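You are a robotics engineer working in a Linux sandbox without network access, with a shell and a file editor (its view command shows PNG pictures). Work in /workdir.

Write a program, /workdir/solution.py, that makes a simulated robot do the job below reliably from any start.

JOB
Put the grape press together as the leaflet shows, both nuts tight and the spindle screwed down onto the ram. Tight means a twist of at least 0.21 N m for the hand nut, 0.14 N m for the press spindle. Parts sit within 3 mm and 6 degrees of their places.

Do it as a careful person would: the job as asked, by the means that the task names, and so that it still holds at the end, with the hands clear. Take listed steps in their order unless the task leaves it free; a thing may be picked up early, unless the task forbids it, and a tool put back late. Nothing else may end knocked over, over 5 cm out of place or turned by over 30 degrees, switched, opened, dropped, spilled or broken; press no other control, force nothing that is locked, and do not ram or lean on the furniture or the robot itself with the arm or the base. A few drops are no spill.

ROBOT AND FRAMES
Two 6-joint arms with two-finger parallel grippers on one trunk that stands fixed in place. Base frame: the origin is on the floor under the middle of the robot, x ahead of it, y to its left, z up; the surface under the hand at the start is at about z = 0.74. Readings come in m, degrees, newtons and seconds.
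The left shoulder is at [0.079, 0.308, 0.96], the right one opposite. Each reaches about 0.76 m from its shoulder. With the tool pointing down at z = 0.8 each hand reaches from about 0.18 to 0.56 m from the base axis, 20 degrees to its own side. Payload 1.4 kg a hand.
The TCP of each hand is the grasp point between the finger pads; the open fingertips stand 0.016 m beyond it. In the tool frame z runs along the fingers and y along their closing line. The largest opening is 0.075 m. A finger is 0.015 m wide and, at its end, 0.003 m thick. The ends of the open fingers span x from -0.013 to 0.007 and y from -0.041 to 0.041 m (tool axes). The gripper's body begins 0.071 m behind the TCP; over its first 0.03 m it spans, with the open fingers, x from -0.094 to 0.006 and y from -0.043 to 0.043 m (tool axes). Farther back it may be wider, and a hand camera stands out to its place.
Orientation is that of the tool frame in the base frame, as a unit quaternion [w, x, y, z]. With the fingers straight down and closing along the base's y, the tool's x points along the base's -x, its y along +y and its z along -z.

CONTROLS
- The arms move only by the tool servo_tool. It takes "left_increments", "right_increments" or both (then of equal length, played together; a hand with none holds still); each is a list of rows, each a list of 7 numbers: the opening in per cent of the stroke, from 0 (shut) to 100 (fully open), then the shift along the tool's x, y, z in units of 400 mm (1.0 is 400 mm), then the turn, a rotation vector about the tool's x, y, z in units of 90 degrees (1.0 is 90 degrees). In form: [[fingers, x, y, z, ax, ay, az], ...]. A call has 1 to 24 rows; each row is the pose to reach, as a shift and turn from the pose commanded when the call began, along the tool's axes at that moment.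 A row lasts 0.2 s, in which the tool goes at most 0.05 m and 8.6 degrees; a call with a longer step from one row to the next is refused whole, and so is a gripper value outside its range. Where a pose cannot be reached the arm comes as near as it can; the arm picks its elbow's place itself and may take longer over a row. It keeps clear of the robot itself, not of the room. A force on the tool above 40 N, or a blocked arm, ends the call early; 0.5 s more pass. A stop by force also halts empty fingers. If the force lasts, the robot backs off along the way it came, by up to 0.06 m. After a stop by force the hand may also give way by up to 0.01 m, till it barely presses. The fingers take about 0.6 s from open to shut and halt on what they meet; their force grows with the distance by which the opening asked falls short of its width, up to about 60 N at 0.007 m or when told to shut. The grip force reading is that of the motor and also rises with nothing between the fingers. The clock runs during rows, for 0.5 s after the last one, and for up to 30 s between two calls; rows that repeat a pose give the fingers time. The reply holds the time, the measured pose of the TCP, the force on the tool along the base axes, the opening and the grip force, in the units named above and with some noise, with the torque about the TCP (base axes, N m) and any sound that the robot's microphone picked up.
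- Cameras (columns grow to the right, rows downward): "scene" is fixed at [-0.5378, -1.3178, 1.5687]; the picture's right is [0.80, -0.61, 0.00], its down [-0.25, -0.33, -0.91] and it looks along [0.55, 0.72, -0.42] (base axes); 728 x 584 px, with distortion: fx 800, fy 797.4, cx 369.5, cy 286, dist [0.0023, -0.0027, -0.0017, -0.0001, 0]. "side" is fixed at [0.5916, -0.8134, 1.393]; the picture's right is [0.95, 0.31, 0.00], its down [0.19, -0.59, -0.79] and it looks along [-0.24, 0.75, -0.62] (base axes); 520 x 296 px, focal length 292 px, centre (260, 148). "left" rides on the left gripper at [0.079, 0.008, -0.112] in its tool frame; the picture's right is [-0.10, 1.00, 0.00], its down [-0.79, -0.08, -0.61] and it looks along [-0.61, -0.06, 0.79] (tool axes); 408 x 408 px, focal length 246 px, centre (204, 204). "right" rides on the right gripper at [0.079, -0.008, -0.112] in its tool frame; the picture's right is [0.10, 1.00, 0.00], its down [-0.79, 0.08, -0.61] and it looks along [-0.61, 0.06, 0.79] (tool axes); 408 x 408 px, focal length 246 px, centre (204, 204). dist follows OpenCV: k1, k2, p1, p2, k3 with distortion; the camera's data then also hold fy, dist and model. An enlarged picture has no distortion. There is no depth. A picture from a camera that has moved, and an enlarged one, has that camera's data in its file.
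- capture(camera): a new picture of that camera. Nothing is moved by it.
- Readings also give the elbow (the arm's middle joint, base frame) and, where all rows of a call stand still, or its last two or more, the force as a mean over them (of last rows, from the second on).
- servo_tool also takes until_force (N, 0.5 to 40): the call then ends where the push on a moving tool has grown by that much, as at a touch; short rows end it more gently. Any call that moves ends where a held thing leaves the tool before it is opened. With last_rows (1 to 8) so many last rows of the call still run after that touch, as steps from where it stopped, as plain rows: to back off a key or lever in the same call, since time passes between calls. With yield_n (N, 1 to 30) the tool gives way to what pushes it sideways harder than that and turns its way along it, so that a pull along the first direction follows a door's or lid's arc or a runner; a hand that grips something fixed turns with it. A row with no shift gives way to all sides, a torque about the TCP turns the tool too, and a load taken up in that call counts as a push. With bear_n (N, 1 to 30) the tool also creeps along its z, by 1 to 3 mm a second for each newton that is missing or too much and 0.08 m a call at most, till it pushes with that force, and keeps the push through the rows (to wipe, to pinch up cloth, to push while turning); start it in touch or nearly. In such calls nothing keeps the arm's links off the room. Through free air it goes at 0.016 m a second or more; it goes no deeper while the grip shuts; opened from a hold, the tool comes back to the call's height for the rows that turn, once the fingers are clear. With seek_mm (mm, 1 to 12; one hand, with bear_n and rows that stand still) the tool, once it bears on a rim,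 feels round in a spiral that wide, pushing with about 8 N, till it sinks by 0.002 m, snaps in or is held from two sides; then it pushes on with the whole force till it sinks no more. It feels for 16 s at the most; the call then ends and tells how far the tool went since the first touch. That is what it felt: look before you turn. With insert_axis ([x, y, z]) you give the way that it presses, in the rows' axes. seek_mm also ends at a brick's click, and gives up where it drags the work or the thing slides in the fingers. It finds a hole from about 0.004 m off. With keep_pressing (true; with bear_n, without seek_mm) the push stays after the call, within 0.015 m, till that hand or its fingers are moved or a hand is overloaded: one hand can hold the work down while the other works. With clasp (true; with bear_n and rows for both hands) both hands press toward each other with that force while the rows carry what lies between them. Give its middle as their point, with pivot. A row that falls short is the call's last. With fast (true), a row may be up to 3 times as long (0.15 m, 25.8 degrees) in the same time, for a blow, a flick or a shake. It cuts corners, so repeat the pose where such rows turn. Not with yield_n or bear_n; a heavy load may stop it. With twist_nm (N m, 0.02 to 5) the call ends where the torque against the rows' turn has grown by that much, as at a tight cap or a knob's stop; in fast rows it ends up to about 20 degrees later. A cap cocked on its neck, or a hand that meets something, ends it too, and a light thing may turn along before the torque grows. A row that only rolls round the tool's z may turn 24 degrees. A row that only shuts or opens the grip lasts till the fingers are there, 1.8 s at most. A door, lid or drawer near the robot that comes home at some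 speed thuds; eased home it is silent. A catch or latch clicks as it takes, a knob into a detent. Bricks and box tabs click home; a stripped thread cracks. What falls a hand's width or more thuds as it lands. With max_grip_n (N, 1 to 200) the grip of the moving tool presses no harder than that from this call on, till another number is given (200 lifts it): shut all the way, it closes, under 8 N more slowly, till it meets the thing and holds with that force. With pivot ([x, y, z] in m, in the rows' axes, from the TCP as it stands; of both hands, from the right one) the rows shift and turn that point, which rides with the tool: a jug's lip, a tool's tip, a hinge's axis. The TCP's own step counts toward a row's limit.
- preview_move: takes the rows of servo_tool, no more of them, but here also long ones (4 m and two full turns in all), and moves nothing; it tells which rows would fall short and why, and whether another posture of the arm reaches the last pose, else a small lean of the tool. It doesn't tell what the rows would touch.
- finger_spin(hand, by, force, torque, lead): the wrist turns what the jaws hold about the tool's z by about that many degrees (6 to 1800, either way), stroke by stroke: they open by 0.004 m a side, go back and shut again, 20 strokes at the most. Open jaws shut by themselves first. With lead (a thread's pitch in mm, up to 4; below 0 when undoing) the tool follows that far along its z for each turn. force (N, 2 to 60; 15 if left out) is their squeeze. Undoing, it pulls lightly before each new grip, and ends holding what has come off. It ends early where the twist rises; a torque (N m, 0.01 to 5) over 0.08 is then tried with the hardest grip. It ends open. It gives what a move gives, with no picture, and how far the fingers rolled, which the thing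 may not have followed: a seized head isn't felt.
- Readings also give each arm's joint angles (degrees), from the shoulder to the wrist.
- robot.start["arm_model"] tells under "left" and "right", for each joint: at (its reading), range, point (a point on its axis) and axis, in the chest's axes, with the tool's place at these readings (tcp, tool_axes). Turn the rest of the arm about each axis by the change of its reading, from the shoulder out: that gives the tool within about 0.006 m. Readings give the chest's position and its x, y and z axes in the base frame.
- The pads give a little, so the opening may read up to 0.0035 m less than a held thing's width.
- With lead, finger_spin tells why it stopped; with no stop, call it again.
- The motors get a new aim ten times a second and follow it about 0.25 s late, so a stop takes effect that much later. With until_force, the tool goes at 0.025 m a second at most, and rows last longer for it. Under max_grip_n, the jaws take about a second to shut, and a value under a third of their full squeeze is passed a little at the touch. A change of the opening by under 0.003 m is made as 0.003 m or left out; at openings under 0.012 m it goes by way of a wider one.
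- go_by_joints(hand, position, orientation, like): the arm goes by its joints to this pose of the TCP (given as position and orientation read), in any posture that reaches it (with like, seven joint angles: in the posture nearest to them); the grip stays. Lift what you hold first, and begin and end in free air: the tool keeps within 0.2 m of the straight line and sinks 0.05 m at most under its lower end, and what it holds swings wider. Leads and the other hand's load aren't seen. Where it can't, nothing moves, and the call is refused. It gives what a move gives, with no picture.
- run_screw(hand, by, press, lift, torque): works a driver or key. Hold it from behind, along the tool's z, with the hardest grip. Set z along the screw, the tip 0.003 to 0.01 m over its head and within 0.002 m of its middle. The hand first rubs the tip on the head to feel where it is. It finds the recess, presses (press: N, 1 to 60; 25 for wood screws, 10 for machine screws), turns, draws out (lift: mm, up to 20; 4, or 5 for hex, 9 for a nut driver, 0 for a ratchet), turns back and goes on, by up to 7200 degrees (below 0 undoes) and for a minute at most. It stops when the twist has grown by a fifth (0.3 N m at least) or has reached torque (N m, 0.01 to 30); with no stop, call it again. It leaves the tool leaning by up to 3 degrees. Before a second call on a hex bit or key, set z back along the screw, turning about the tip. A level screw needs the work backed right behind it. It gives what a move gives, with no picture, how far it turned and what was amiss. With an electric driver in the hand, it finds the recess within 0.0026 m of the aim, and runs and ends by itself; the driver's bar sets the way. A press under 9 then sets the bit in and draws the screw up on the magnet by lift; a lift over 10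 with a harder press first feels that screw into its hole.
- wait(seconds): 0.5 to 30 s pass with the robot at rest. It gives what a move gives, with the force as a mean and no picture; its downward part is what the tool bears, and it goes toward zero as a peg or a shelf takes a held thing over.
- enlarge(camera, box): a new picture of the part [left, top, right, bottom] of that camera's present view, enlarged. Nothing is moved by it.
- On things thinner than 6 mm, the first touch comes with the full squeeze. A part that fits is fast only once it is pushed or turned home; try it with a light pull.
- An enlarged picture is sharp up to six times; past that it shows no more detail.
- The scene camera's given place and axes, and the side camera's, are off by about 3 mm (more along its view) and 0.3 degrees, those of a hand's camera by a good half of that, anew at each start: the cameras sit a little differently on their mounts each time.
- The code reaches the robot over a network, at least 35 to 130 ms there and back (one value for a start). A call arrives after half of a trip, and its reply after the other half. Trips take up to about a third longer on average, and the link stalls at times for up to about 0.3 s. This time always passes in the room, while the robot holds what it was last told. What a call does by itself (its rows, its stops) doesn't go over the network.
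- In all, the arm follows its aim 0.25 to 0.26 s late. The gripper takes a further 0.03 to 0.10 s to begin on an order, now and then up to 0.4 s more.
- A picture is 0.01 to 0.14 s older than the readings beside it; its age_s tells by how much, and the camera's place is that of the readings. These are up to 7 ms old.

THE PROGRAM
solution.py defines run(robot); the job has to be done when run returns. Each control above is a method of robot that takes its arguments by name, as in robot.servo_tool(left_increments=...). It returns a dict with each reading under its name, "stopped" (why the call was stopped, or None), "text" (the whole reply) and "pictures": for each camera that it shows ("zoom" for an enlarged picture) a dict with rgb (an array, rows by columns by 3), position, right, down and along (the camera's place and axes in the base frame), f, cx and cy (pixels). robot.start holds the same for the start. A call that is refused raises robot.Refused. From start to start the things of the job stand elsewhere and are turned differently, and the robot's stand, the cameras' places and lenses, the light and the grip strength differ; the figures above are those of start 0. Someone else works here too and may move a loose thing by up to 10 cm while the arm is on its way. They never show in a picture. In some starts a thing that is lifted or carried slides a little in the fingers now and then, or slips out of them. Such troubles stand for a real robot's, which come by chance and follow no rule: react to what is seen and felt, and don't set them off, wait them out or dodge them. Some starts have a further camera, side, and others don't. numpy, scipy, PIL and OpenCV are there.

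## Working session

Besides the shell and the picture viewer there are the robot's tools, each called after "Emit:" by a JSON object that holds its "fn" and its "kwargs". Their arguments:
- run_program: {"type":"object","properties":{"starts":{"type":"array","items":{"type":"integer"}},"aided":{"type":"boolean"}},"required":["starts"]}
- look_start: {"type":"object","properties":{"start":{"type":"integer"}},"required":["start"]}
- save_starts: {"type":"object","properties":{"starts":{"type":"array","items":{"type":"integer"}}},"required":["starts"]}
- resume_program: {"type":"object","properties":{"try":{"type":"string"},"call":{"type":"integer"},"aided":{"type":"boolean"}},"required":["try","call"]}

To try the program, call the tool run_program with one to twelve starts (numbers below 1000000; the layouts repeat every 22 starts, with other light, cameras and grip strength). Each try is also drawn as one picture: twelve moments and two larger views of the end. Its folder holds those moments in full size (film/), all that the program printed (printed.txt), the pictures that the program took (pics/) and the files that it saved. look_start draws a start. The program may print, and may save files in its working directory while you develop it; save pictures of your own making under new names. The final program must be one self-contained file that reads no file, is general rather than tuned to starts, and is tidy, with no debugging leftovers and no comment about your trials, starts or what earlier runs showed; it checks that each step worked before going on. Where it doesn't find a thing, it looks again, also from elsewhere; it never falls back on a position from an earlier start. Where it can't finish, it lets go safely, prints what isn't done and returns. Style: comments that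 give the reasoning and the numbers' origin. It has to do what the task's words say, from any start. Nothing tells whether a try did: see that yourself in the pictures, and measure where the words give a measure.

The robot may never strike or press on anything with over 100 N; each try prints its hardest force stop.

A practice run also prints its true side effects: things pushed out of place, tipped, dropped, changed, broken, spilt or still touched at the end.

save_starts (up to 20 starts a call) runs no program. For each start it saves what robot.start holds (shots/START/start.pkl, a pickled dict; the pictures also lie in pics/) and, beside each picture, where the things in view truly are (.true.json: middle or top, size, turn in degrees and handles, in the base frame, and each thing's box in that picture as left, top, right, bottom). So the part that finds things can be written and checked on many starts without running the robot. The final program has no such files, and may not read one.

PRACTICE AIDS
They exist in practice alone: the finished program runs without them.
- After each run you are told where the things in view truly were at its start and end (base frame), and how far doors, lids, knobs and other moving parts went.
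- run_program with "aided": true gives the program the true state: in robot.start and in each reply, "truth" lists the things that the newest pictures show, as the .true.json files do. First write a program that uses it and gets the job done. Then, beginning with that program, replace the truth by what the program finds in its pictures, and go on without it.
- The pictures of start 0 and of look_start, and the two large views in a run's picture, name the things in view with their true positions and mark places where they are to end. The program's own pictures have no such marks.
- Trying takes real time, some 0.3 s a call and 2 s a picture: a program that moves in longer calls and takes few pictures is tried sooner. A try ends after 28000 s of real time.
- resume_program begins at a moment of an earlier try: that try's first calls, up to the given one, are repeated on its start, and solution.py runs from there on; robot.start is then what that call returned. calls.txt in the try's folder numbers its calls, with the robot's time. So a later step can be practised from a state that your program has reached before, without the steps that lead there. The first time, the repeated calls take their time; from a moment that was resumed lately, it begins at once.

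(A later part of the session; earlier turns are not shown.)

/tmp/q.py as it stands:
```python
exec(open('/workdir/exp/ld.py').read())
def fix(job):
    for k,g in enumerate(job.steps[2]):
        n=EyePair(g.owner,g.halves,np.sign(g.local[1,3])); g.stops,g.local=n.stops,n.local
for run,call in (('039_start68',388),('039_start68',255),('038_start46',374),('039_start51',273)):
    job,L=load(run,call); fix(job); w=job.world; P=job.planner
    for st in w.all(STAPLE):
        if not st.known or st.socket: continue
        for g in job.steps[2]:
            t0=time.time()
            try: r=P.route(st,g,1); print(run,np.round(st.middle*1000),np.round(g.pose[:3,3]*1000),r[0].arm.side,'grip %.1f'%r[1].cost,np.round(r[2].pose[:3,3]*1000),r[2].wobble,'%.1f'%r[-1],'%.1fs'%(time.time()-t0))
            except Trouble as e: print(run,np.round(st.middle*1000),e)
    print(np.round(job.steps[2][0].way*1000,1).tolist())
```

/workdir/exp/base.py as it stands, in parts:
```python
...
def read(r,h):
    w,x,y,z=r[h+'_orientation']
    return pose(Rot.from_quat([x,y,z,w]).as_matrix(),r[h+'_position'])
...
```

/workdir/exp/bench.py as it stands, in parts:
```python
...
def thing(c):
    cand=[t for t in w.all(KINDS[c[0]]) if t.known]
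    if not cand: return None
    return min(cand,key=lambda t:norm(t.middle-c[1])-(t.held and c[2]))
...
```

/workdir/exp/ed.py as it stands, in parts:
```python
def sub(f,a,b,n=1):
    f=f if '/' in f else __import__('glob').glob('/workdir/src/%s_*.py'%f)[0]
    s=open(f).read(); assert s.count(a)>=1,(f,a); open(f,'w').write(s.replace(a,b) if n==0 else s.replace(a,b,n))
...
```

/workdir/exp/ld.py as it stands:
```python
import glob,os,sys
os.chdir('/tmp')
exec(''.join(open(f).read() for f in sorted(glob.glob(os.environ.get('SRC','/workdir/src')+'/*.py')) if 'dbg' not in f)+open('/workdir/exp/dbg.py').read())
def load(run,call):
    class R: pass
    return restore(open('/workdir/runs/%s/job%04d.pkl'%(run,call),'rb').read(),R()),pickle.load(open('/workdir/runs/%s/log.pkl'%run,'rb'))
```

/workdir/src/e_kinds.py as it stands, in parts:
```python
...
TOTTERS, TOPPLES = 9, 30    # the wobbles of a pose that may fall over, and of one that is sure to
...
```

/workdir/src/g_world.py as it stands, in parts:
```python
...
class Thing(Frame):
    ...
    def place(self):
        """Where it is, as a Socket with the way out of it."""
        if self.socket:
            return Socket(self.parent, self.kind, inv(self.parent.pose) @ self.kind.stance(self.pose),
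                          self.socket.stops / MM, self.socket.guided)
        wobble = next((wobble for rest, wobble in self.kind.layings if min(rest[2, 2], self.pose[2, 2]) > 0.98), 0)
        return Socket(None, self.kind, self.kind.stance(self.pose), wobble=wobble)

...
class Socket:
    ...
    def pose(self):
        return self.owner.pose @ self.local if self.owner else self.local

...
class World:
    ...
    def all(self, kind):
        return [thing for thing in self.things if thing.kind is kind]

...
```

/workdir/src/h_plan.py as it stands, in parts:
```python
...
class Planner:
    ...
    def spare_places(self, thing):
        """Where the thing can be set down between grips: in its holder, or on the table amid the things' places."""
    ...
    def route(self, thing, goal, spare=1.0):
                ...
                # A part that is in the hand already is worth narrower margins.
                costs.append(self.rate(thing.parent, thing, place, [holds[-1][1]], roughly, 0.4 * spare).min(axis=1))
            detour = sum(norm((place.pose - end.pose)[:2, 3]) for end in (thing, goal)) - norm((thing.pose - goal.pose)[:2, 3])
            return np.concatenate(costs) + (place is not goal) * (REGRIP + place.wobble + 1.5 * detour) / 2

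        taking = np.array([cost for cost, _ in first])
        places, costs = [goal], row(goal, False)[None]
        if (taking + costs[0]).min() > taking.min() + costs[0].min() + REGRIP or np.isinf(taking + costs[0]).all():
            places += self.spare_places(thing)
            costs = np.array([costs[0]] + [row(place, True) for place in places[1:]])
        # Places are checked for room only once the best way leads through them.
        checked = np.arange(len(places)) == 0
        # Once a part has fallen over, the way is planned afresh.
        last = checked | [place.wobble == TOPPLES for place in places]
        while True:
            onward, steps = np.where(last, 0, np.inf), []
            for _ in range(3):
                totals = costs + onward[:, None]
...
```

```bash
cd /workdir; sed -n 1,175p src/g_world.py; grep -n "home\|def grasp\|def release\|def bed" src/g_world.py; cat exp/ed.py
```

```text
# ---------------------------------------------------------------------------
# The world: finding the things and keeping track of them
# ---------------------------------------------------------------------------
ARM_REACH = 0.80        # nothing of the job lies farther from both shoulders
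HALF_TURN = turn(Z * math.pi)
# Pressed onto its seat, a part slides by 1 to 3 mm as the soft wrist gives way, and one with a small foot
# tips. Where that matters, it is let go this many mm above the seat.
HOVER = 1.2


def along_own(pose, doubt, axes):
    """A covariance given along other axes and about their origin, told along the pose's own."""
    A = adjoint(inv(pose) @ axes)
    return A @ doubt @ A.T


def touch(shape):
    """How near a fallen part has to seem to something to count as touching it."""
    return np.clip(shape.radius / 4, 5 * MM, 9 * MM)


class Thing(Frame):
    def __init__(self, belief, kind):
        super().__init__(belief, None, UPRIGHT, np.zeros((6, 6)))
        self.kind, self.shape = kind, kind.shape
        self.found = False      # and not lost since
        self.socket = None      # the place that it sits in, unless that is the bare table
        self.home = None        # the place that it was last taken from
        self.lost_at = None     # where it was when it got lost, until it is picked up
        self.strayed = False    # whether it has ever got lost
        self.perched = False    # whether it has fallen on or against something, and so may lie at any slant
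        self.misses = 0         # how often it wasn't where it had been seen, since it was last in a hand
        self.taken = None       # the Grip that it was meant to be taken with
        self.setbacks = []      # the hands, Grips and spots with which taking or putting it has failed

    @property
    def middle(self):
        return apply(self.pose, self.shape.middle)

    @property
    def known(self):
        return self.found and self.root.found

    @property
    def root(self):
        """The thing at the bottom of those that it sits on."""
        return self.parent.root if isinstance(self.parent, Thing) else self

    @property
    def held(self):
        return self.known and isinstance(self.parent, Hand)

    @property
    def place(self):
        """Where it is, as a Socket with the way out of it."""
        if self.socket:
            return Socket(self.parent, self.kind, inv(self.parent.pose) @ self.kind.stance(self.pose),
                          self.socket.stops / MM, self.socket.guided)
        wobble = next((wobble for rest, wobble in self.kind.layings if min(rest[2, 2], self.pose[2, 2]) > 0.98), 0)
        return Socket(None, self.kind, self.kind.stance(self.pose), wobble=wobble)

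    @property
    def grip(self):
        """The Grip that it is truly held in, with a round thing's roll taken out."""
        pose = inv(self.local)
        roll = math.atan2(pose[0, 1], pose[1, 1]) * self.kind.round
        return Grip(turn(Z * roll) @ pose, self.parent.arm.opening, square=self.taken)

    def play(self, mm, degrees):
        """The covariance of sliding so far: any way in the fingers, else across the table, but for a part that fell."""
        if not self.held:
            fallen = 0.4 * self.perched
            mm, degrees = np.array([1, 1, fallen]) * mm, np.array([fallen, fallen, 1]) * degrees
        return along_own(self.pose, spread(mm, degrees), shift(*self.middle))


def over(depth):
    """The stops for a part that a rod or hole takes over `depth` mm above its seat."""
    return (0, depth + 11, 2.5), (0, depth + 3, 0.8)


class Socket:
    """A place for a kind of part: on the press, in a holder or, with no owner, on the table.

    `stops` are the points on the way in at which to look and correct: mm along its x, mm upward, and how
    near the part has to be there. A `guided` part is led by a rod or hole from the last stop on.
    """

    def __init__(self, owner, kind, local, stops=((0, 25, 6), (0, 6, 2.5)), guided=False, wobble=0):
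        self.owner, self.kind, self.local, self.guided, self.wobble = owner, kind, local, guided, wobble
        self.stops = np.array([*stops, *[(0, HOVER, 1.2)] * (wobble == TOTTERS)]) * MM
        self.start = self       # where the fingers leave the part

    @property
    def hovers(self):
        return self.stops[-1, 1] < 2 * HOVER * MM

    @property
    def pose(self):
        return self.owner.pose @ self.local if self.owner else self.local

    @property
    def way(self):
        """The stops as shifts in the base frame."""
        return self.stops[:, :2] @ (self.pose[:3, [0, 2]].T if self.owner else np.array([X, Z]))

    def miss(self, thing):
        """The step from this place to the thing, leaving out turns that make no difference."""
        step = min((step_to(self.pose @ S, thing.pose) for S in self.kind.turns), key=lambda s: norm(s[3:]))
        step[5] *= not self.kind.round
        return step

    def near(self, thing):
        """Whether the thing stands on this seat, so that it only has to be shifted a little."""
        miss = self.miss(thing)
        return self.hovers and norm(miss[:2]) < 7 * MM and miss[2] < 4 * MM and norm(miss[3:5]) < 4 * DEG


class Camera(Frame):
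    def __init__(self, belief, hand, picture):
        self.given = inv(hand.arm.read) @ camera_pose(picture)
        super().__init__(belief, hand, self.given, spread(2, 0.25))
        self.name, self.whole = hand.arm.side, View.of(picture)
        # The gripper's body, low in the middle of the picture, is a neutral grey.
        height, width = picture["rgb"].shape[:2]
        body = picture["rgb"][3 * height // 4:, 3 * width // 8:5 * width // 8].mean(axis=(0, 1))
        self.balance = body.mean() / body

    def shows(self, tools, points):
        """The share of the points that lie in the picture's upper half, clear of the gripper, for a stack of tool poses."""
        seen_at = np.linalg.inv(tools @ self.local)[..., :3, :] @ np.c_[points, np.ones(len(points))].T
        pixels = self.whole.project(seen_at.swapaxes(-1, -2))
        return (self.whole.inside(pixels) & (pixels[..., 1] < self.whole.centre[1])).mean(axis=-1)


class World:
    def __init__(self, robot):
        self.robot, self.belief = robot, Belief()
        self.hands = [Hand(self.belief, Arm(robot, side)) for side in ("left", "right")]
        self.cameras = {hand: Camera(self.belief, hand, robot.start["pictures"][hand.arm.side]) for hand in self.hands}
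        self.things = [Thing(self.belief, kind) for kind in KINDS for _ in range(kind.count)]
        self.trunk = trunk_shape(), shift(*robot.start["chest position"])
        self.leads = []         # spots that are worth a look for what is missing
        self.strays = []        # the kinds of the things that have got lost, until they have been looked for
        self.trodden = []       # points on which things have stood, so the table is there
        self.thorough = False   # whether things are looked for that may have fallen
        self.lenient = False    # whether a poorer likeness will do, since no better one is to be found
        holder, stand = self.one(HOLDER), self.one(TUBE_STAND)
        self.racks = [Socket(stand, TUBE, shift(0, y * MM, PEG_FOOT * MM), over(PEG_TOP - PEG_FOOT), True)
                      for y in (-PEG_Y, PEG_Y)]
        self.racks += [Socket(holder, STAPLE, shift(x * MM, 0, (HOLDER_TOP - LEG) * MM), over(LEG), True)
                       for x in STAPLE_HOLES]
        self.racks += [Socket(holder, SPINDLE, shift(SPINDLE_HOLE * MM, 0, 0), over(HOLDER_TOP), True)]
        self.sockets = list(self.racks)     # and the places in the press that have been worked on

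    def all(self, kind):
        return [thing for thing in self.things if thing.kind is kind]

    def one(self, kind):
        return self.all(kind)[0]

    def known(self, but=()):
        return [thing for thing in self.things if thing.known and thing not in but]

    def loose(self, but=()):
        """The parts that lie about."""
        return [thing for thing in self.known(but) if thing.kind.mass and thing.parent is None]

    def doubt(self, frame, other):
        """How far off the one may be, sideways, as seen from the other."""
        return math.sqrt(np.linalg.eigvalsh(self.belief.doubt_between(frame, other)[:3, :3])[-1])

    def sitter(self, socket):
30:        self.home = None        # the place that it was last taken from
178:    def grasp(self, hand, thing, grip):
183:        thing.home, thing.taken = thing.socket or thing.place, grip
191:    def release(self, thing, place):
196:    def bed(self, thing, place):
def sub(f,a,b,n=1):
    f=f if '/' in f else __import__('glob').glob('/workdir/src/%s_*.py'%f)[0]
    s=open(f).read(); assert s.count(a)>=1,(f,a); open(f,'w').write(s.replace(a,b) if n==0 else s.replace(a,b,n))
def cut(f,a,b,new):
    f=f if '/' in f else __import__('glob').glob('/workdir/src/%s_*.py'%f)[0]
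    s=open(f).read(); i=s.index(a); j=s.index(b,i) if b else len(s); open(f,'w').write(s[:i]+new+s[j:])
```

```bash
cd /workdir; export OMP_NUM_THREADS=1 OPENBLAS_NUM_THREADS=1; python3 - <<'E'
exec(open('exp/ed.py').read())
sub('h','''            places += self.spare_places(thing)
''','''            # Letting it fall over helps only a part that lies the wrong way up.
            upset = all(abs((thing.home if thing.held else thing).pose[2, 2] - rest[2, 2]) > 0.3 for rest in kind.rests)
            places += [place for place in self.spare_places(thing) if upset or place.wobble < TOPPLES]
''')
E
python3 /tmp/q.py; ./build.sh exp/dbg.py; cat build.sh; cat exp/dbg.py | head -60
```

```text
039_start68 [500. -86. 759.] [554. 230. 809.] right grip 3.4 [351. 165. 760.] 30 25.6 5.1s
039_start68 [500. -86. 759.] [538.  77. 809.] right grip 3.4 [ 448. -170.  760.] 30 26.6 7.6s
[[0.4, 0.0, 33.0], [0.4, 0.0, 25.0], [0.0, 0.0, 1.2]]
039_start68 [702. -52. 759.] [556. 238. 809.] right grip 2.0 [395.  75. 740.] 9 32.0 3.9s
039_start68 [702. -52. 759.] [542.  85. 809.] right grip 2.0 [542.  85. 809.] 0 15.6 2.2s
039_start68 [ 596. -226.  746.] [556. 238. 809.] right grip 0.6 [575. -82. 758.] 0 28.2 9.6s
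039_start68 [ 596. -226.  746.] [542.  85. 809.] right grip 0.7 [542.  85. 809.] 0 3.9 0.1s
[[0.7, -0.2, 33.0], [0.6, -0.2, 25.0], [0.0, 0.0, 1.2]]
038_start46 [701. -49. 759.] [554. 239. 809.] right grip 2.0 [395.  75. 740.] 9 28.6 4.7s
038_start46 [701. -49. 759.] [541.  87. 809.] right grip 2.0 [541.  87. 809.] 0 14.4 2.2s
[[-0.3, -0.1, 33.0], [-0.3, -0.1, 25.0], [0.0, 0.0, 1.2]]
039_start51 [ 392. -352.  759.] [342.  -2. 809.] right grip 0.0 [342.  -2. 809.] 0 1.1 0.1s
039_start51 [ 392. -352.  759.] [323. 150. 809.] right grip 0.2 [323. 150. 809.] 0 2.4 0.1s
039_start51 [528. -31. 758.] [342.  -2. 809.] right grip 1.7 [342.  -2. 809.] 0 6.1 1.3s
039_start51 [528. -31. 758.] [323. 150. 809.] right grip 0.7 [ 482. -160.  758.] 0 10.4 1.3s
[[0.2, 0.0, 33.0], [0.2, -0.0, 25.0], [0.0, 0.0, 1.2]]
#!/bin/bash
cd /workdir; cat src/*.py "$@" > solution.py; python3 -m pyflakes solution.py 2>/dev/null | head; python3 -c "import ast;ast.parse(open('/workdir/solution.py').read())"


# ======== development hooks
import pickle,time,traceback,sys
np.set_printoptions(precision=1,suppress=True,linewidth=200)
_L=open('say.txt','w'); G={'pic':0,'call':0,'t':0,'truth':[]}
def say(*a): print('[%d]'%G['call'],*a,file=_L,flush=True)
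def v6(s): return '(%s|%s)'%(' '.join('%.1f'%(x/MM) for x in s[:3]),' '.join('%.1f'%(x/DEG) for x in s[3:]))
NAMES={'press pan':PAN,'strainer dish':DISH,'basket half':HALF,'brass staple':STAPLE,'spacer tube':TUBE,'press ram':RAM,'crossbar':BAR,'hand nut':NUT,'press spindle':SPINDLE,'spacer holder':TUBE_STAND,'press parts holder':HOLDER,'press leaflet':LEAFLET}
CEN={PAN:(0,-14,85),HALF:(32,0,42.5),LEAFLET:(0,159,-19.5)}
def centre(kind,pose): return apply(pose,np.array(CEN[kind])*MM if kind in CEN else kind.shape.middle)
class Spy:
    def __init__(s,r): s.r=r; s.start=r.start; s.log=[]; s.Refused=r.Refused
    def __getattr__(s,n):
        def f(**k):
            G['call']+=1
            if time.time()-G.setdefault('t0',time.time())>4800: raise KeyboardInterrupt('time cap')
            try: r=getattr(s.r,n)(**k)
            except s.Refused as e: say('REFUSED',n,e); raise
            G['last']=r; G['t']=r.get('time_s',G['t'])
            if r.get('pictures') and 'truth' in r: t=r['truth']; G['truth']=t['things'] if isinstance(t,dict) else t
            if r.get('pictures'):
                p=next(iter(r['pictures'].values())); G['npic']=G.get('npic',-1)+1; G.setdefault('pics',[]).append((G['npic'],{a:b for a,b in p.items() if a!='rgb'},k.get('box'),G['call']))
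            if r.get('stopped'): say('STOP',r['stopped'])
            snd=[l for l in r.get('text','').splitlines() if 'sound' in l.lower() or 'heard' in l.lower()]
            if snd: say('SOUND',snd)
            s.log.append((n,k,{a:b for a,b in r.items() if a not in('pictures','truth')})); return r
        return f
def wrapm(cls,name,before=None,after=None):
    f=getattr(cls,name)
    def g(s,*a,**k):
        if before: before(s,*a,**k)
        r=f(s,*a,**k)
        if after: after(s,r,*a,**k)
        return r
    setattr(cls,name,g)
def tr(thing):
    c=[t for t in G['truth'] if NAMES.get(t['name']) is thing.kind]
    return min(c,key=lambda t:norm(centre(thing.kind,thing.pose)-t['centre'])) if c else None
def flush_pic():
    if G.get('im') is not None and G.get('drawn'): cv2.imwrite('ov%04d.jpg'%G['imcall'],G['im'],[cv2.IMWRITE_JPEG_QUALITY,85])
    G['im']=None
def _pic(s,view,camera,points=None):
    flush_pic(); G['im']=cv2.resize(view.rgb.astype('u1')[...,::-1],None,fx=1.5,fy=1.5,interpolation=cv2.INTER_CUBIC); G['imcall']=G['call']; G['drawn']=0; G['zoom']=points is not None
wrapm(World,'picture',after=_pic)
def status(fit,im,k=1.5):
    v=fit.view; k=len(im)/v.size[1]; o=fit.shape.outline(inv(fit.pose)[:3,3]); p,l=o[:2]; ok=v.inside(v.project(apply(fit.pose,p)))
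    if fit.hidden: ok&=~fit.hidden(l)
    if ok.sum()<2: return
    px,nr,_=trace(v,fit.pose,o.only(ok)); off,cl=v.edges_near(px,nr,2)
    for u,o,c in zip((px+.5)*k-.5,off,cl): cv2.circle(im,tuple((u*16).round().astype(int)),16,(0,255,0) if c>.25 and abs(o)<1.3 else (255,128,0) if c>.25 else (0,0,255),-1,cv2.LINE_AA,4)
def _fit(s,fit,view,camera,thing,*a,**k): G['fit']=fit; G.setdefault('fits',[]).append(fit)
wrapm(World,'fit',after=_fit)
_track=World.track
def track(s,view,camera,thing):
    G['fit']=None; G['fits']=[]; b=inv(camera.pose)@thing.pose; r=_track(s,view,camera,thing); f=G['fit']
    if f is not None and f.pixels>0:
        status(f,G['im']); G['drawn']=1
        if thing in G.get('watch',()) or r is False:
            G.setdefault('notes',[]).append('%s%s %s %.2f/%.2f/%.2f d%.1f'%('z:' if G['zoom'] else '',thing.kind.name.split()[-1][:4],{True:'ok',False:'GONE',None:'no'}[r],f.share,f.support,f.colour,norm(apply(inv(camera.pose)@thing.pose,thing.shape.middle)-apply(b,thing.shape.middle))/MM))
```

Emit:
{"fn": "run_program", "kwargs": {"starts": [90,66,69,70,71,72,73,74,75,76,78,79], "aided": true}}

```text
start 90: the program ran to its end; ended at 2145 s after 1443 calls; force stops 0; side effects: none; picture: runs/040_start90/film.png
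truly, at the start (base frame, m): press pan middle [0.551, 0.171, 0.825], turned 174.0 degrees; strainer dish middle [0.402, 0.399, 0.748], turned 86.0 degrees; basket half middle [0.608, 0.452, 0.782], turned -78.0 degrees; basket half middle [0.661, 0.584, 0.782], turned 94.0 degrees; brass staple middle [0.702, -0.055, 0.759], turned -62.0 degrees; spacer tube middle [0.372, 0.582, 0.812], turned -111.0 degrees; brass staple middle [0.596, -0.228, 0.746], turned 170.0 degrees; spacer tube middle [0.437, 0.557, 0.812], turned -111.0 degrees; press ram middle [0.444, -0.02, 0.79], turned -171.0 degrees; crossbar middle [0.327, 0.0, 0.751], turned -100.0 degrees; hand nut middle [0.673, -0.044, 0.749], turned 150.0 degrees; hand nut middle [0.371, -0.207, 0.749], turned 53.0 degrees; press spindle middle [0.451, -0.245, 0.757], turned -140.0 degrees; spacer holder middle [0.404, 0.569, 0.765], turned -111.0 degrees
truly, at the end (base frame, m): press pan middle [0.551, 0.171, 0.825], turned 174.0 degrees; strainer dish middle [0.551, 0.157, 0.761], turned -157.0 degrees; basket half middle [0.517, 0.159, 0.795], turned 175.0 degrees; basket half middle [0.582, 0.154, 0.795], turned -5.0 degrees; brass staple middle [0.543, 0.082, 0.828], turned -4.0 degrees; spacer tube middle [0.649, 0.147, 0.809], turned -178.0 degrees; brass staple middle [0.555, 0.233, 0.828], turned -5.0 degrees; spacer tube middle [0.45, 0.166, 0.809], turned -163.0 degrees; press ram middle [0.55, 0.157, 0.806], turned -146.0 degrees; crossbar middle [0.549, 0.157, 0.877], turned -5.0 degrees; hand nut middle [0.45, 0.166, 0.897], turned 173.0 degrees; hand nut middle [0.649, 0.147, 0.897], turned 69.0 degrees; press spindle middle [0.549, 0.157, 0.897], turned -25.0 degrees; spacer holder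 middle [0.404, 0.569, 0.765], turned -111.0 degrees
T109 the left arm was stopped: stopped in row 6 (left hand): the held thing left the tool; the commanded pose is now the measured one
T322 something holds the right arm up
T394 something holds the right arm up
T752 the crossbar isn't seen where it should be
The press is put together, with the nuts and the spindle tight.
266 MB calls 1443 real 3361 cpu 450 sim 2145

start 66: the program ran to its end; ended at 1757 s after 1100 calls; force stops 0; side effects: none; picture: runs/040_start66/film.png
truly, at the start (base frame, m): press pan middle [0.465, 0.045, 0.825], turned -95.0 degrees; strainer dish middle [0.306, 0.262, 0.748], turned 113.0 degrees; basket half middle [0.606, 0.268, 0.782], turned 91.0 degrees; basket half middle [0.525, 0.382, 0.782], turned -82.0 degrees; brass staple middle [0.595, -0.315, 0.759], turned 69.0 degrees; spacer tube middle [0.31, 0.405, 0.812], turned -91.0 degrees; brass staple middle [0.5, -0.406, 0.759], turned -59.0 degrees; spacer tube middle [0.38, 0.404, 0.812], turned -91.0 degrees; press ram middle [0.425, -0.258, 0.79], turned -30.0 degrees; crossbar middle [0.26, -0.173, 0.751], turned 88.0 degrees; hand nut middle [0.432, -0.363, 0.749], turned -130.0 degrees; hand nut middle [0.32, -0.278, 0.749], turned -118.0 degrees; press spindle middle [0.426, -0.438, 0.757], turned 75.0 degrees; spacer holder middle [0.345, 0.405, 0.765], turned -91.0 degrees; press parts holder middle [0.545, -0.22, 0.76], turned -90.0 degrees
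truly, at the end (base frame, m): press pan middle [0.465, 0.045, 0.825], turned -94.0 degrees; strainer dish middle [0.479, 0.044, 0.761], turned 2.0 degrees; basket half middle [0.481, 0.076, 0.795], turned 85.0 degrees; basket half middle [0.476, 0.012, 0.795], turned -95.0 degrees; brass staple middle [0.404, 0.049, 0.828], turned 86.0 degrees; spacer tube middle [0.487, 0.143, 0.809], turned -130.0 degrees; brass staple middle [0.555, 0.038, 0.828], turned -93.0 degrees; spacer tube middle [0.47, -0.056, 0.809], turned 160.0 degrees; press ram middle [0.478, 0.044, 0.806], turned 12.0 degrees; crossbar middle [0.478, 0.044, 0.877], turned 85.0 degrees; hand nut middle [0.471, -0.056, 0.897], turned -86.0 degrees; hand nut middle [0.487, 0.143, 0.897], turned -102.0 degrees; press spindle middle [0.478, 0.044, 0.897], turned 16.0 degrees; spacer holder middle [0.345, 0.405, 0.765], turned -91.0 degrees
The press is put together, with the nuts and the spindle tight.
275 MB calls 1100 real 2616 cpu 208 sim 1757

start 69: the program ran to its end; ended at 1865 s after 1185 calls; force stops 0; side effects: none; picture: runs/040_start69/film.png
truly, at the start (base frame, m): press pan middle [0.501, 0.13, 0.825], turned -90.0 degrees; strainer dish middle [0.386, 0.334, 0.748], turned -80.0 degrees; basket half middle [0.631, 0.351, 0.782], turned 114.0 degrees; basket half middle [0.637, 0.526, 0.782], turned -143.0 degrees; brass staple middle [0.631, 0.231, 0.759], turned -98.0 degrees; spacer tube middle [0.343, 0.497, 0.812], turned -113.0 degrees; brass staple middle [0.584, -0.328, 0.759], turned 93.0 degrees; spacer tube middle [0.407, 0.47, 0.812], turned -113.0 degrees; press ram middle [0.49, -0.07, 0.79], turned -92.0 degrees; crossbar middle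 [0.333, 0.095, 0.751], turned 74.0 degrees; hand nut middle [0.364, -0.175, 0.749], turned 170.0 degrees; hand nut middle [0.312, -0.104, 0.749], turned -55.0 degrees; press spindle middle [0.552, -0.195, 0.781], turned 35.0 degrees; spacer holder middle [0.375, 0.483, 0.765], turned -113.0 degrees
truly, at the end (base frame, m): press pan middle [0.501, 0.13, 0.825], turned -90.0 degrees; strainer dish middle [0.515, 0.13, 0.761], turned 156.0 degrees; basket half middle [0.514, 0.163, 0.795], turned 90.0 degrees; basket half middle [0.515, 0.098, 0.795], turned -90.0 degrees; brass staple middle [0.591, 0.129, 0.828], turned -90.0 degrees; spacer tube middle [0.516, 0.03, 0.809], turned -173.0 degrees; brass staple middle [0.439, 0.13, 0.828], turned 90.0 degrees; spacer tube middle [0.516, 0.23, 0.809], turned -158.0 degrees; press ram middle [0.515, 0.13, 0.806], turned -61.0 degrees; crossbar middle [0.514, 0.13, 0.877], turned 90.0 degrees; hand nut middle [0.515, 0.23, 0.897], turned 178.0 degrees; hand nut middle [0.515, 0.03, 0.897], turned -60.0 degrees; press spindle middle [0.514, 0.13, 0.897], turned -150.0 degrees; spacer holder middle [0.375, 0.483, 0.765], turned -113.0 degrees
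T793 the nut isn't seen where it should be
The press is put together, with the nuts and the spindle tight.
279 MB calls 1185 real 2832 cpu 254 sim 1865

start 70: the program ran to its end; ended at 2024 s after 1175 calls; force stops 0; side effects: none; picture: runs/040_start70/film.png
truly, at the start (base frame, m): press pan middle [0.357, 0.02, 0.825], turned -108.0 degrees; strainer dish middle [0.324, 0.305, 0.748], turned -84.0 degrees; basket half middle [0.539, 0.243, 0.782], turned 87.0 degrees; basket half middle [0.59, 0.38, 0.782], turned 93.0 degrees; brass staple middle [0.526, 0.157, 0.759], turned 179.0 degrees; spacer tube middle [0.31, 0.445, 0.812], turned -78.0 degrees; brass staple middle [0.52, -0.02, 0.759], turned -127.0 degrees; spacer tube middle [0.378, 0.46, 0.812], turned -78.0 degrees; press ram middle [0.414, -0.223, 0.79], turned -75.0 degrees; crossbar middle [0.415, -0.429, 0.751], turned 101.0 degrees; hand nut middle [0.63, -0.288, 0.749], turned 136.0 degrees; hand nut middle [0.284, -0.296, 0.749], turned -114.0 degrees; press spindle middle [0.64, 0.043, 0.757], turned 91.0 degrees; spacer holder middle [0.344, 0.452, 0.765], turned -78.0 degrees; press parts holder middle [0.545, -0.22, 0.76], turned -90.0 degrees
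truly, at the end (base frame, m): press pan middle [0.357, 0.02, 0.825], turned -108.0 degrees; strainer dish middle [0.37, 0.016, 0.761], turned 156.0 degrees; basket half middle [0.36, -0.015, 0.795], turned -108.0 degrees; basket half middle [0.38, 0.047, 0.795], turned 73.0 degrees; brass staple middle [0.442, -0.008, 0.828], turned -108.0 degrees; spacer tube middle [0.4, 0.111, 0.809], turned -143.0 degrees; brass staple middle [0.297, 0.04, 0.828], turned -108.0 degrees; spacer tube middle [0.339, -0.079, 0.809], turned -128.0 degrees; press ram middle [0.37, 0.016, 0.806], turned -74.0 degrees; crossbar middle [0.369, 0.016, 0.877], turned -107.0 degrees; hand nut middle [0.34, -0.079, 0.897], turned 165.0 degrees; hand nut middle [0.4, 0.111, 0.897], turned -101.0 degrees; press spindle middle [0.369, 0.016, 0.897], turned -78.0 degrees; spacer holder middle [0.344, 0.452, 0.765], turned -78.0 degrees
T105 the basket half isn't seen where it should be
The press is put together, with the nuts and the spindle tight.
320 MB calls 1175 real 3288 cpu 517 sim 2024

start 71: the program ran to its end; ended at 2007 s after 1308 calls; force stops 0; side effects: none; picture: runs/040_start71/film.png
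truly, at the start (base frame, m): press pan middle [0.566, 0.147, 0.825], turned -91.0 degrees; strainer dish middle [0.498, 0.401, 0.748], turned -25.0 degrees; basket half middle [0.737, 0.273, 0.782], turned -1.0 degrees; basket half middle [0.618, 0.572, 0.782], turned -96.0 degrees; brass staple middle [0.402, -0.298, 0.759], turned 43.0 degrees; spacer tube middle [0.37, 0.558, 0.812], turned -89.0 degrees; brass staple middle [0.57, -0.302, 0.759], turned -80.0 degrees; spacer tube middle [0.44, 0.559, 0.812], turned -89.0 degrees; press ram middle [0.494, -0.094, 0.79], turned -48.0 degrees; crossbar middle [0.371, -0.046, 0.751], turned 89.0 degrees; hand nut middle [0.528, -0.203, 0.749], turned 28.0 degrees; hand nut middle [0.667, -0.299, 0.749], turned -72.0 degrees; press spindle middle [0.516, -0.399, 0.757], turned 33.0 degrees; spacer holder middle [0.405, 0.559, 0.765], turned -89.0 degrees
truly, at the end (base frame, m): press pan middle [0.544, 0.163, 0.825], turned -81.0 degrees; strainer dish middle [0.558, 0.164, 0.761], turned -109.0 degrees; basket half middle [0.552, 0.197, 0.795], turned 100.0 degrees; basket half middle [0.563, 0.132, 0.795], turned -81.0 degrees; brass staple middle [0.632, 0.178, 0.828], turned 100.0 degrees; spacer tube middle [0.574, 0.066, 0.809], turned -155.0 degrees; brass staple middle [0.482, 0.151, 0.828], turned -79.0 degrees; spacer tube middle [0.543, 0.263, 0.809], turned -122.0 degrees; press ram middle [0.558, 0.166, 0.806], turned -24.0 degrees; crossbar middle [0.558, 0.165, 0.877], turned 99.0 degrees; hand nut middle [0.542, 0.264, 0.897], turned 36.0 degrees; hand nut middle [0.574, 0.066, 0.897], turned -66.0 degrees; press spindle middle [0.558, 0.165, 0.897], turned -5.0 degrees; spacer holder middle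 [0.405, 0.559, 0.765], turned -89.0 degrees
T1143 the spindle isn't seen where it should be
The press is put together, with the nuts and the spindle tight.
278 MB calls 1308 real 2976 cpu 307 sim 2007

start 72: the program ran to its end; ended at 2001 s after 1369 calls; force stops 0; side effects: none; picture: runs/040_start72/film.png
truly, at the start (base frame, m): press pan middle [0.479, 0.235, 0.825], turned -86.0 degrees; strainer dish middle [0.307, 0.454, 0.748], turned 169.0 degrees; basket half middle [0.566, 0.623, 0.782], turned 127.0 degrees; basket half middle [0.547, 0.455, 0.782], turned 85.0 degrees; brass staple middle [0.373, -0.256, 0.759], turned -19.0 degrees; spacer tube middle [0.289, 0.565, 0.812], turned -88.0 degrees; brass staple middle [0.498, -0.237, 0.759], turned -116.0 degrees; spacer tube middle [0.359, 0.568, 0.812], turned -88.0 degrees; press ram middle [0.382, -0.017, 0.79], turned 81.0 degrees; crossbar middle [0.269, -0.09, 0.751], turned -86.0 degrees; hand nut middle [0.435, -0.155, 0.749], turned -55.0 degrees; hand nut middle [0.495, 0.023, 0.749], turned 30.0 degrees; press spindle middle [0.575, -0.209, 0.781], turned -126.0 degrees; spacer holder middle [0.324, 0.567, 0.765], turned -88.0 degrees
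truly, at the end (base frame, m): press pan middle [0.479, 0.235, 0.825], turned -86.0 degrees; strainer dish middle [0.492, 0.235, 0.761], turned 58.0 degrees; basket half middle [0.489, 0.269, 0.795], turned 95.0 degrees; basket half middle [0.495, 0.204, 0.795], turned -85.0 degrees; brass staple middle [0.567, 0.244, 0.828], turned -85.0 degrees; spacer tube middle [0.5, 0.137, 0.809], turned -129.0 degrees; brass staple middle [0.417, 0.231, 0.828], turned -85.0 degrees; spacer tube middle [0.486, 0.336, 0.809], turned -129.0 degrees; press ram middle [0.492, 0.236, 0.806], turned 101.0 degrees; crossbar middle [0.492, 0.237, 0.877], turned -86.0 degrees; hand nut middle [0.485, 0.336, 0.897], turned -112.0 degrees; hand nut middle [0.5, 0.137, 0.897], turned 7.0 degrees; press spindle middle [0.492, 0.237, 0.897], turned 88.0 degrees; spacer holder middle [0.324, 0.567, 0.765], turned -88.0 degrees
T981 the nut doesn't go down into its place
The press is put together, with the nuts and the spindle tight.
324 MB calls 1369 real 2986 cpu 300 sim 2001

start 73: the program ran to its end; ended at 1891 s after 1168 calls; force stops 0; side effects: none; picture: runs/040_start73/film.png
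truly, at the start (base frame, m): press pan middle [0.341, 0.064, 0.825], turned 9.0 degrees; strainer dish middle [0.274, 0.295, 0.748], turned -171.0 degrees; basket half middle [0.46, 0.282, 0.782], turned -112.0 degrees; basket half middle [0.274, 0.531, 0.782], turned -91.0 degrees; brass staple middle [0.537, -0.021, 0.759], turned 38.0 degrees; spacer tube middle [0.255, 0.416, 0.812], turned -97.0 degrees; brass staple middle [0.409, -0.343, 0.759], turned 150.0 degrees; spacer tube middle [0.324, 0.407, 0.812], turned -97.0 degrees; press ram middle [0.387, -0.181, 0.79], turned 106.0 degrees; crossbar middle [0.251, -0.251, 0.751], turned -71.0 degrees; hand nut middle [0.352, -0.391, 0.749], turned 44.0 degrees; hand nut middle [0.395, -0.464, 0.749], turned 103.0 degrees; press spindle middle [0.56, -0.283, 0.757], turned -130.0 degrees; spacer holder middle [0.289, 0.412, 0.765], turned -97.0 degrees; press parts holder middle [0.495, -0.22, 0.76], turned -90.0 degrees
truly, at the end (base frame, m): press pan middle [0.341, 0.065, 0.825], turned 9.0 degrees; strainer dish middle [0.339, 0.078, 0.761], turned -150.0 degrees; basket half middle [0.308, 0.073, 0.795], turned -171.0 degrees; basket half middle [0.371, 0.084, 0.795], turned 9.0 degrees; brass staple middle [0.327, 0.154, 0.828], turned -170.0 degrees; spacer tube middle [0.438, 0.094, 0.809], turned -151.0 degrees; brass staple middle [0.35, 0.004, 0.828], turned -171.0 degrees; spacer tube middle [0.241, 0.064, 0.809], turned -151.0 degrees; press ram middle [0.34, 0.079, 0.806], turned 158.0 degrees; crossbar middle [0.338, 0.078, 0.877], turned 9.0 degrees; hand nut middle [0.24, 0.063, 0.897], turned 52.0 degrees; hand nut middle [0.438, 0.093, 0.897], turned 143.0 degrees; press spindle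 middle [0.338, 0.078, 0.897], turned 135.0 degrees; spacer holder middle [0.29, 0.412, 0.765], turned -97.0 degrees
T407 the ram isn't seen where it should be
T468 the spacer tube isn't seen where it should be
The press is put together, with the nuts and the spindle tight.
294 MB calls 1168 real 2835 cpu 289 sim 1891

start 74: the program ran to its end; ended at 1824 s after 1088 calls; force stops 0; side effects: none; picture: runs/040_start74/film.png
truly, at the start (base frame, m): press pan middle [0.462, 0.179, 0.825], turned -90.0 degrees; strainer dish middle [0.262, 0.336, 0.748], turned -80.0 degrees; basket half middle [0.504, 0.391, 0.782], turned -99.0 degrees; basket half middle [0.339, 0.651, 0.782], turned 84.0 degrees; brass staple middle [0.455, 0.013, 0.759], turned -66.0 degrees; spacer tube middle [0.313, 0.501, 0.812], turned -77.0 degrees; brass staple middle [0.463, -0.317, 0.759], turned 85.0 degrees; spacer tube middle [0.381, 0.516, 0.812], turned -77.0 degrees; press ram middle [0.273, 0.106, 0.79], turned 124.0 degrees; crossbar middle [0.258, -0.185, 0.751], turned -92.0 degrees; hand nut middle [0.2, -0.065, 0.749], turned -13.0 degrees; hand nut middle [0.458, -0.357, 0.749], turned 92.0 degrees; press spindle middle [0.379, -0.057, 0.757], turned 33.0 degrees; spacer holder middle [0.347, 0.509, 0.765], turned -77.0 degrees; press parts holder middle [0.495, -0.12, 0.76], turned -90.0 degrees
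truly, at the end (base frame, m): press pan middle [0.462, 0.179, 0.825], turned -90.0 degrees; strainer dish middle [0.476, 0.178, 0.761], turned -1.0 degrees; basket half middle [0.475, 0.147, 0.795], turned -90.0 degrees; basket half middle [0.476, 0.211, 0.795], turned 90.0 degrees; brass staple middle [0.552, 0.179, 0.828], turned -89.0 degrees; spacer tube middle [0.475, 0.279, 0.809], turned -103.0 degrees; brass staple middle [0.4, 0.178, 0.828], turned 90.0 degrees; spacer tube middle [0.476, 0.08, 0.809], turned -104.0 degrees; press ram middle [0.475, 0.18, 0.806], turned 152.0 degrees; crossbar middle [0.476, 0.18, 0.877], turned -90.0 degrees; hand nut middle [0.476, 0.279, 0.897], turned 66.0 degrees; hand nut middle [0.476, 0.079, 0.897], turned 118.0 degrees; press spindle middle [0.476, 0.18, 0.897], turned 86.0 degrees; spacer holder middle [0.346, 0.509, 0.765], turned -77.0 degrees
T149 the basket half isn't seen where it should be
T268 the staple isn't seen where it should be
T276 no room for the hand at the staple
The press is put together, with the nuts and the spindle tight.
310 MB calls 1088 real 2970 cpu 304 sim 1824

start 75: the program ran to its end; ended at 1925 s after 1156 calls; force stops 0; side effects: none; picture: runs/040_start75/film.png
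truly, at the start (base frame, m): press pan middle [0.489, 0.253, 0.825], turned 0.0 degrees; strainer dish middle [0.285, 0.413, 0.748], turned 74.0 degrees; basket half middle [0.487, 0.407, 0.782], turned 91.0 degrees; basket half middle [0.502, 0.596, 0.782], turned -12.0 degrees; brass staple middle [0.6, -0.143, 0.759], turned -27.0 degrees; spacer tube middle [0.306, 0.565, 0.812], turned -88.0 degrees; brass staple middle [0.46, 0.039, 0.759], turned 18.0 degrees; spacer tube middle [0.376, 0.568, 0.812], turned -88.0 degrees; press ram middle [0.41, -0.1, 0.79], turned 50.0 degrees; crossbar middle [0.314, 0.149, 0.751], turned -90.0 degrees; hand nut middle [0.286, -0.285, 0.749], turned 141.0 degrees; hand nut middle [0.532, 0.088, 0.749], turned -2.0 degrees; press spindle middle [0.618, 0.092, 0.757], turned 129.0 degrees; spacer holder middle [0.341, 0.566, 0.765], turned -88.0 degrees; press parts holder middle [0.545, -0.07, 0.76], turned -90.0 degrees
truly, at the end (base frame, m): press pan middle [0.489, 0.253, 0.825], turned 0.0 degrees; strainer dish middle [0.489, 0.267, 0.761], turned 56.0 degrees; basket half middle [0.521, 0.266, 0.795], turned -1.0 degrees; basket half middle [0.456, 0.267, 0.795], turned 179.0 degrees; brass staple middle [0.488, 0.189, 0.828], turned 0.0 degrees; spacer tube middle [0.588, 0.266, 0.809], turned -131.0 degrees; brass staple middle [0.49, 0.343, 0.828], turned 179.0 degrees; spacer tube middle [0.389, 0.268, 0.809], turned -131.0 degrees; press ram middle [0.488, 0.268, 0.806], turned 81.0 degrees; crossbar middle [0.488, 0.266, 0.877], turned -1.0 degrees; hand nut middle [0.389, 0.268, 0.897], turned 172.0 degrees; hand nut middle [0.589, 0.266, 0.897], turned -15.0 degrees; press spindle middle [0.488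, 0.266, 0.897], turned -46.0 degrees; spacer holder middle [0.341, 0.566, 0.765], turned -88.0 degrees
T322 the fingers didn't shut on the staple as they should
T343 the right arm doesn't reach
T381 no staple can be brought to its place
The press is put together, with the nuts and the spindle tight.
313 MB calls 1156 real 2997 cpu 347 sim 1925

start 76: the program ran to its end; ended at 1907 s after 1144 calls; force stops 0; side effects: none; picture: runs/040_start76/film.png
truly, at the start (base frame, m): press pan middle [0.394, 0.1, 0.825], turned 165.0 degrees; strainer dish middle [0.277, 0.342, 0.748], turned -86.0 degrees; basket half middle [0.492, 0.305, 0.782], turned 98.0 degrees; basket half middle [0.62, 0.46, 0.782], turned 93.0 degrees; brass staple middle [0.38, -0.283, 0.759], turned -160.0 degrees; spacer tube middle [0.28, 0.461, 0.812], turned -76.0 degrees; brass staple middle [0.589, -0.264, 0.759], turned 14.0 degrees; spacer tube middle [0.348, 0.478, 0.812], turned -76.0 degrees; press ram middle [0.332, -0.2, 0.79], turned 11.0 degrees; crossbar middle [0.222, -0.181, 0.751], turned 91.0 degrees; hand nut middle [0.379, -0.365, 0.749], turned -125.0 degrees; hand nut middle [0.214, -0.349, 0.749], turned 160.0 degrees; press spindle middle [0.434, -0.236, 0.757], turned -86.0 degrees; press parts holder middle [0.495, -0.17, 0.76], turned -90.0 degrees; spacer holder middle [0.314, 0.469, 0.765], turned -76.0 degrees; press leaflet middle [0.72, -0.018, 0.873], turned -86.0 degrees
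truly, at the end (base frame, m): press pan middle [0.394, 0.1, 0.825], turned 165.0 degrees; strainer dish middle [0.39, 0.085, 0.761], turned -89.0 degrees; basket half middle [0.422, 0.078, 0.795], turned -15.0 degrees; basket half middle [0.359, 0.094, 0.795], turned 165.0 degrees; brass staple middle [0.409, 0.159, 0.828], turned -16.0 degrees; spacer tube middle [0.293, 0.113, 0.809], turned -157.0 degrees; brass staple middle [0.372, 0.012, 0.828], turned -14.0 degrees; spacer tube middle [0.487, 0.061, 0.809], turned -143.0 degrees; press ram middle [0.391, 0.086, 0.806], turned 51.0 degrees; crossbar middle [0.391, 0.087, 0.877], turned 165.0 degrees; hand nut middle [0.487, 0.061, 0.897], turned -96.0 degrees; hand nut middle [0.293, 0.112, 0.897], turned -67.0 degrees; press spindle middle [0.391, 0.087, 0.897], turned 81.0 degrees; spacer holder middle [0.314, 0.469, 0.765], turned -76.0 degrees
T315 the staple isn't seen where it should be
T386 the ram isn't seen where it should be
The press is put together, with the nuts and the spindle tight.
321 MB calls 1144 real 2955 cpu 318 sim 1907

start 78: the program ran to its end; ended at 2019 s after 1133 calls; force stops 0; side effects: none; picture: runs/040_start78/film.png
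truly, at the start (base frame, m): press pan middle [0.41, 0.132, 0.825], turned 8.0 degrees; strainer dish middle [0.228, 0.376, 0.748], turned -171.0 degrees; basket half middle [0.431, 0.327, 0.782], turned 73.0 degrees; basket half middle [0.466, 0.502, 0.782], turned -17.0 degrees; brass staple middle [0.306, -0.229, 0.759], turned 18.0 degrees; spacer tube middle [0.207, 0.546, 0.812], turned -70.0 degrees; brass staple middle [0.275, -0.199, 0.759], turned 179.0 degrees; spacer tube middle [0.273, 0.571, 0.812], turned -70.0 degrees; press ram middle [0.371, -0.342, 0.79], turned 178.0 degrees; crossbar middle [0.204, -0.187, 0.751], turned 98.0 degrees; hand nut middle [0.208, 0.123, 0.749], turned 71.0 degrees; hand nut middle [0.369, -0.169, 0.749], turned 158.0 degrees; press spindle middle [0.553, -0.106, 0.757], turned 112.0 degrees; press parts holder middle [0.445, -0.12, 0.76], turned -90.0 degrees; press leaflet middle [0.672, 0.204, 0.873], turned -86.0 degrees; spacer holder middle [0.24, 0.559, 0.765], turned -70.0 degrees
truly, at the end (base frame, m): press pan middle [0.41, 0.132, 0.825], turned 8.0 degrees; strainer dish middle [0.407, 0.146, 0.761], turned 123.0 degrees; basket half middle [0.44, 0.151, 0.795], turned 7.0 degrees; basket half middle [0.373, 0.144, 0.795], turned -172.0 degrees; brass staple middle [0.397, 0.223, 0.828], turned 7.0 degrees; spacer tube middle [0.506, 0.16, 0.809], turned -165.0 degrees; brass staple middle [0.417, 0.073, 0.828], turned -173.0 degrees; spacer tube middle [0.309, 0.134, 0.809], turned -151.0 degrees; press ram middle [0.408, 0.147, 0.806], turned -116.0 degrees; crossbar middle [0.407, 0.146, 0.877], turned -173.0 degrees; hand nut middle [0.309, 0.133, 0.897], turned -55.0 degrees; hand nut middle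 [0.507, 0.159, 0.897], turned -176.0 degrees; press spindle middle [0.407, 0.146, 0.897], turned 53.0 degrees; spacer holder middle [0.24, 0.559, 0.765], turned -70.0 degrees
T335 something holds the right arm up
T512 the fingers didn't shut on the crossbar as they should
T958 the spindle isn't seen where it should be
The press is put together, with the nuts and the spindle tight.
330 MB calls 1133 real 3141 cpu 439 sim 2018

start 79: the program ran to its end; ended at 1902 s after 1156 calls; force stops 0; side effects: none; picture: runs/040_start79/film.png
truly, at the start (base frame, m): press pan middle [0.443, 0.024, 0.825], turned -172.0 degrees; strainer dish middle [0.321, 0.235, 0.748], turned 69.0 degrees; basket half middle [0.527, 0.27, 0.782], turned 81.0 degrees; basket half middle [0.56, 0.397, 0.782], turned -110.0 degrees; brass staple middle [0.254, -0.091, 0.759], turned 149.0 degrees; spacer tube middle [0.284, 0.4, 0.812], turned -115.0 degrees; brass staple middle [0.598, -0.144, 0.759], turned -42.0 degrees; spacer tube middle [0.347, 0.37, 0.812], turned -115.0 degrees; press ram middle [0.377, -0.29, 0.79], turned 1.0 degrees; crossbar middle [0.281, -0.336, 0.751], turned -96.0 degrees; hand nut middle [0.326, -0.154, 0.749], turned -137.0 degrees; hand nut middle [0.358, -0.472, 0.749], turned -141.0 degrees; press spindle middle [0.71, -0.389, 0.757], turned -32.0 degrees; spacer holder middle [0.315, 0.385, 0.765], turned -115.0 degrees; press parts holder middle [0.545, -0.27, 0.76], turned -90.0 degrees
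truly, at the end (base frame, m): press pan middle [0.443, 0.024, 0.825], turned -172.0 degrees; strainer dish middle [0.445, 0.01, 0.761], turned 142.0 degrees; basket half middle [0.477, 0.014, 0.795], turned 8.0 degrees; basket half middle [0.413, 0.006, 0.795], turned -172.0 degrees; brass staple middle [0.456, -0.066, 0.828], turned -173.0 degrees; spacer tube middle [0.544, 0.023, 0.809], turned 145.0 degrees; brass staple middle [0.435, 0.085, 0.828], turned 8.0 degrees; spacer tube middle [0.346, -0.003, 0.809], turned -154.0 degrees; press ram middle [0.445, 0.01, 0.806], turned 51.0 degrees; crossbar middle [0.445, 0.01, 0.877], turned -173.0 degrees; hand nut middle [0.346, -0.003, 0.897], turned 67.0 degrees; hand nut middle [0.544, 0.023, 0.897], turned -74.0 degrees; press spindle middle [0.445, 0.01, 0.897], turned 53.0 degrees; spacer holder middle [0.316, 0.385, 0.765], turned -115.0 degrees
T659 something holds the right arm up
T703 something holds the right arm up
T1013 something holds the right arm up
The press is put together, with the nuts and the spindle tight.
294 MB calls 1156 real 2789 cpu 253 sim 1902
```

```bash
cd /workdir; export OMP_NUM_THREADS=1 OPENBLAS_NUM_THREADS=1; cp -r src old/src040; python3 exp/stap.py $(ls runs | grep ^040); python3 exp/seat.py $(ls runs | grep ^040); df -h /workdir | tail -1
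```

```text
040_start66 h+  0.2 -0.7 -1.0 | h- -0.0 -0.2 -1.0 | st+  0.7  0.3  1.0 | st-  0.3  0.9  0.0 | first 1 1
040_start69 h+  0.0 -0.0  0.0 | h- -1.0 -1.0  0.0 | st+  1.0 -0.0  0.0 | st- -0.0 -0.0  0.0 | first 0 0
040_start70 h+  0.4 -0.3  0.0 | h- -0.8 -0.5  1.0 | st+  0.4 -0.5  0.0 | st- -0.5 -1.2  0.0 | first 0 0
040_start71 h+  1.6 -0.1  0.0 | h- -0.3 -0.8  1.0 | st+ -1.0 -0.7  1.0 | st-  2.2 -1.1  2.0 | first 0 2
040_start72 h+  0.0 -0.2  1.0 | h- -1.2 -1.7  1.0 | st+ -2.8 -1.6  1.0 | st- -0.3 -0.1  1.0 | first 1 1
040_start73 h+  0.6  0.1  0.0 | h-  0.7 -0.9  0.0 | st+  0.1  0.1  1.0 | st- -0.7  0.3  0.0 | first 1 0
040_start74 h+  0.0 -1.0  0.0 | h-  0.0 -0.0  0.0 | st+  0.0  0.0  1.0 | st-  1.0 -0.0  0.0 | first 1 0
040_start75 h+  0.0 -1.0 -1.0 | h- -1.0  0.0 -1.0 | st+  1.0  0.0 -1.0 | st- -1.0 -2.0  0.0 | first 0 0
040_start76 h+  0.3  0.9  0.0 | h- -0.7  0.0  0.0 | st+ -1.5  0.7  1.0 | st-  0.8  1.1 -1.0 | first 1 0
040_start78 h+  0.4  0.6 -1.0 | h- -3.0  3.0  0.0 | st+ -0.2  1.9 -1.0 | st- -1.3  2.6 -1.0 | first 0 -1
040_start79 h+  0.2 -0.4  0.0 | h- -0.3  0.6  0.0 | st+ -0.3  0.9 -1.0 | st- -0.6  0.5  0.0 | first -1 0
040_start90 h+  0.6  1.5  1.0 | h- -0.6 -0.3  1.0 | st+ -1.3 -0.7  2.0 | st-  2.5 -0.1  1.0 | first 2 1
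040_start66 dish[1095] 0.0 0.0 | half-[1095] -0.0 -0.2 -1.0 | half+[1095] 0.2 -0.7 -1.0 | ram[1095] 0.1 -1.0
040_start69 dish[1180] 0.0 0.0 | half-[1180] -1.0 -1.0 0.0 | half+[1180] 0.0 -0.0 0.0 | ram[1180] 0.0 0.0
040_start70 dish[1170] -0.2 -0.4 | half-[1170] -0.8 -0.5 1.0 | half+[1170] 0.4 -0.3 0.0 | ram[1170] -0.2 -0.4
040_start71 dish[1304] 1.2 -0.0 | half+[1304] 1.6 -0.1 0.0 | half-[1304] -0.3 -0.8 1.0 | ram[1304] -0.8 0.3
040_start72 dish[1363] 0.9 -1.0 | half+[1363] 0.0 -0.2 1.0 | half-[1363] -1.2 -1.7 1.0 | ram[1363] -0.1 -1.0
040_start73 dish[1164] 0.1 -0.8 | half+[1164] 0.6 0.1 0.0 | half-[1164] 0.7 -0.9 0.0 | ram[1164] 1.2 -0.0
040_start74 dish[1083] 1.0 -0.0 | half+[1083] 0.0 -1.0 0.0 | half-[1083] 0.0 -0.0 0.0 | ram[1083] -1.0 -1.0
040_start75 dish[1152] 0.0 0.0 | half+[1152] 0.0 -1.0 -1.0 | half-[1152] -1.0 0.0 -1.0 | ram[1152] -1.0 1.0
040_start76 dish[1139] -0.0 1.5 | half-[1139] -0.7 0.0 0.0 | half+[1139] 0.3 0.9 0.0 | ram[1139] -0.7 0.3
040_start78 dish[1129] -1.0 0.3 | half+[1129] 0.4 0.6 -1.0 | half-[1129] -3.0 3.0 0.0 | ram[1129] 0.1 1.1
040_start79 dish[1150] -0.0 0.1 | half-[1150] -0.3 0.6 0.0 | half+[1150] 0.2 -0.4 0.0 | ram[1150] -0.0 0.1
040_start90 dish[1437] -1.5 -0.1 | half-[1437] -0.6 -0.3 1.0 | half+[1437] 0.6 1.5 1.0 | ram[1437] -0.5 0.0
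/dev/vda        252G   13G   69G  16% /
```

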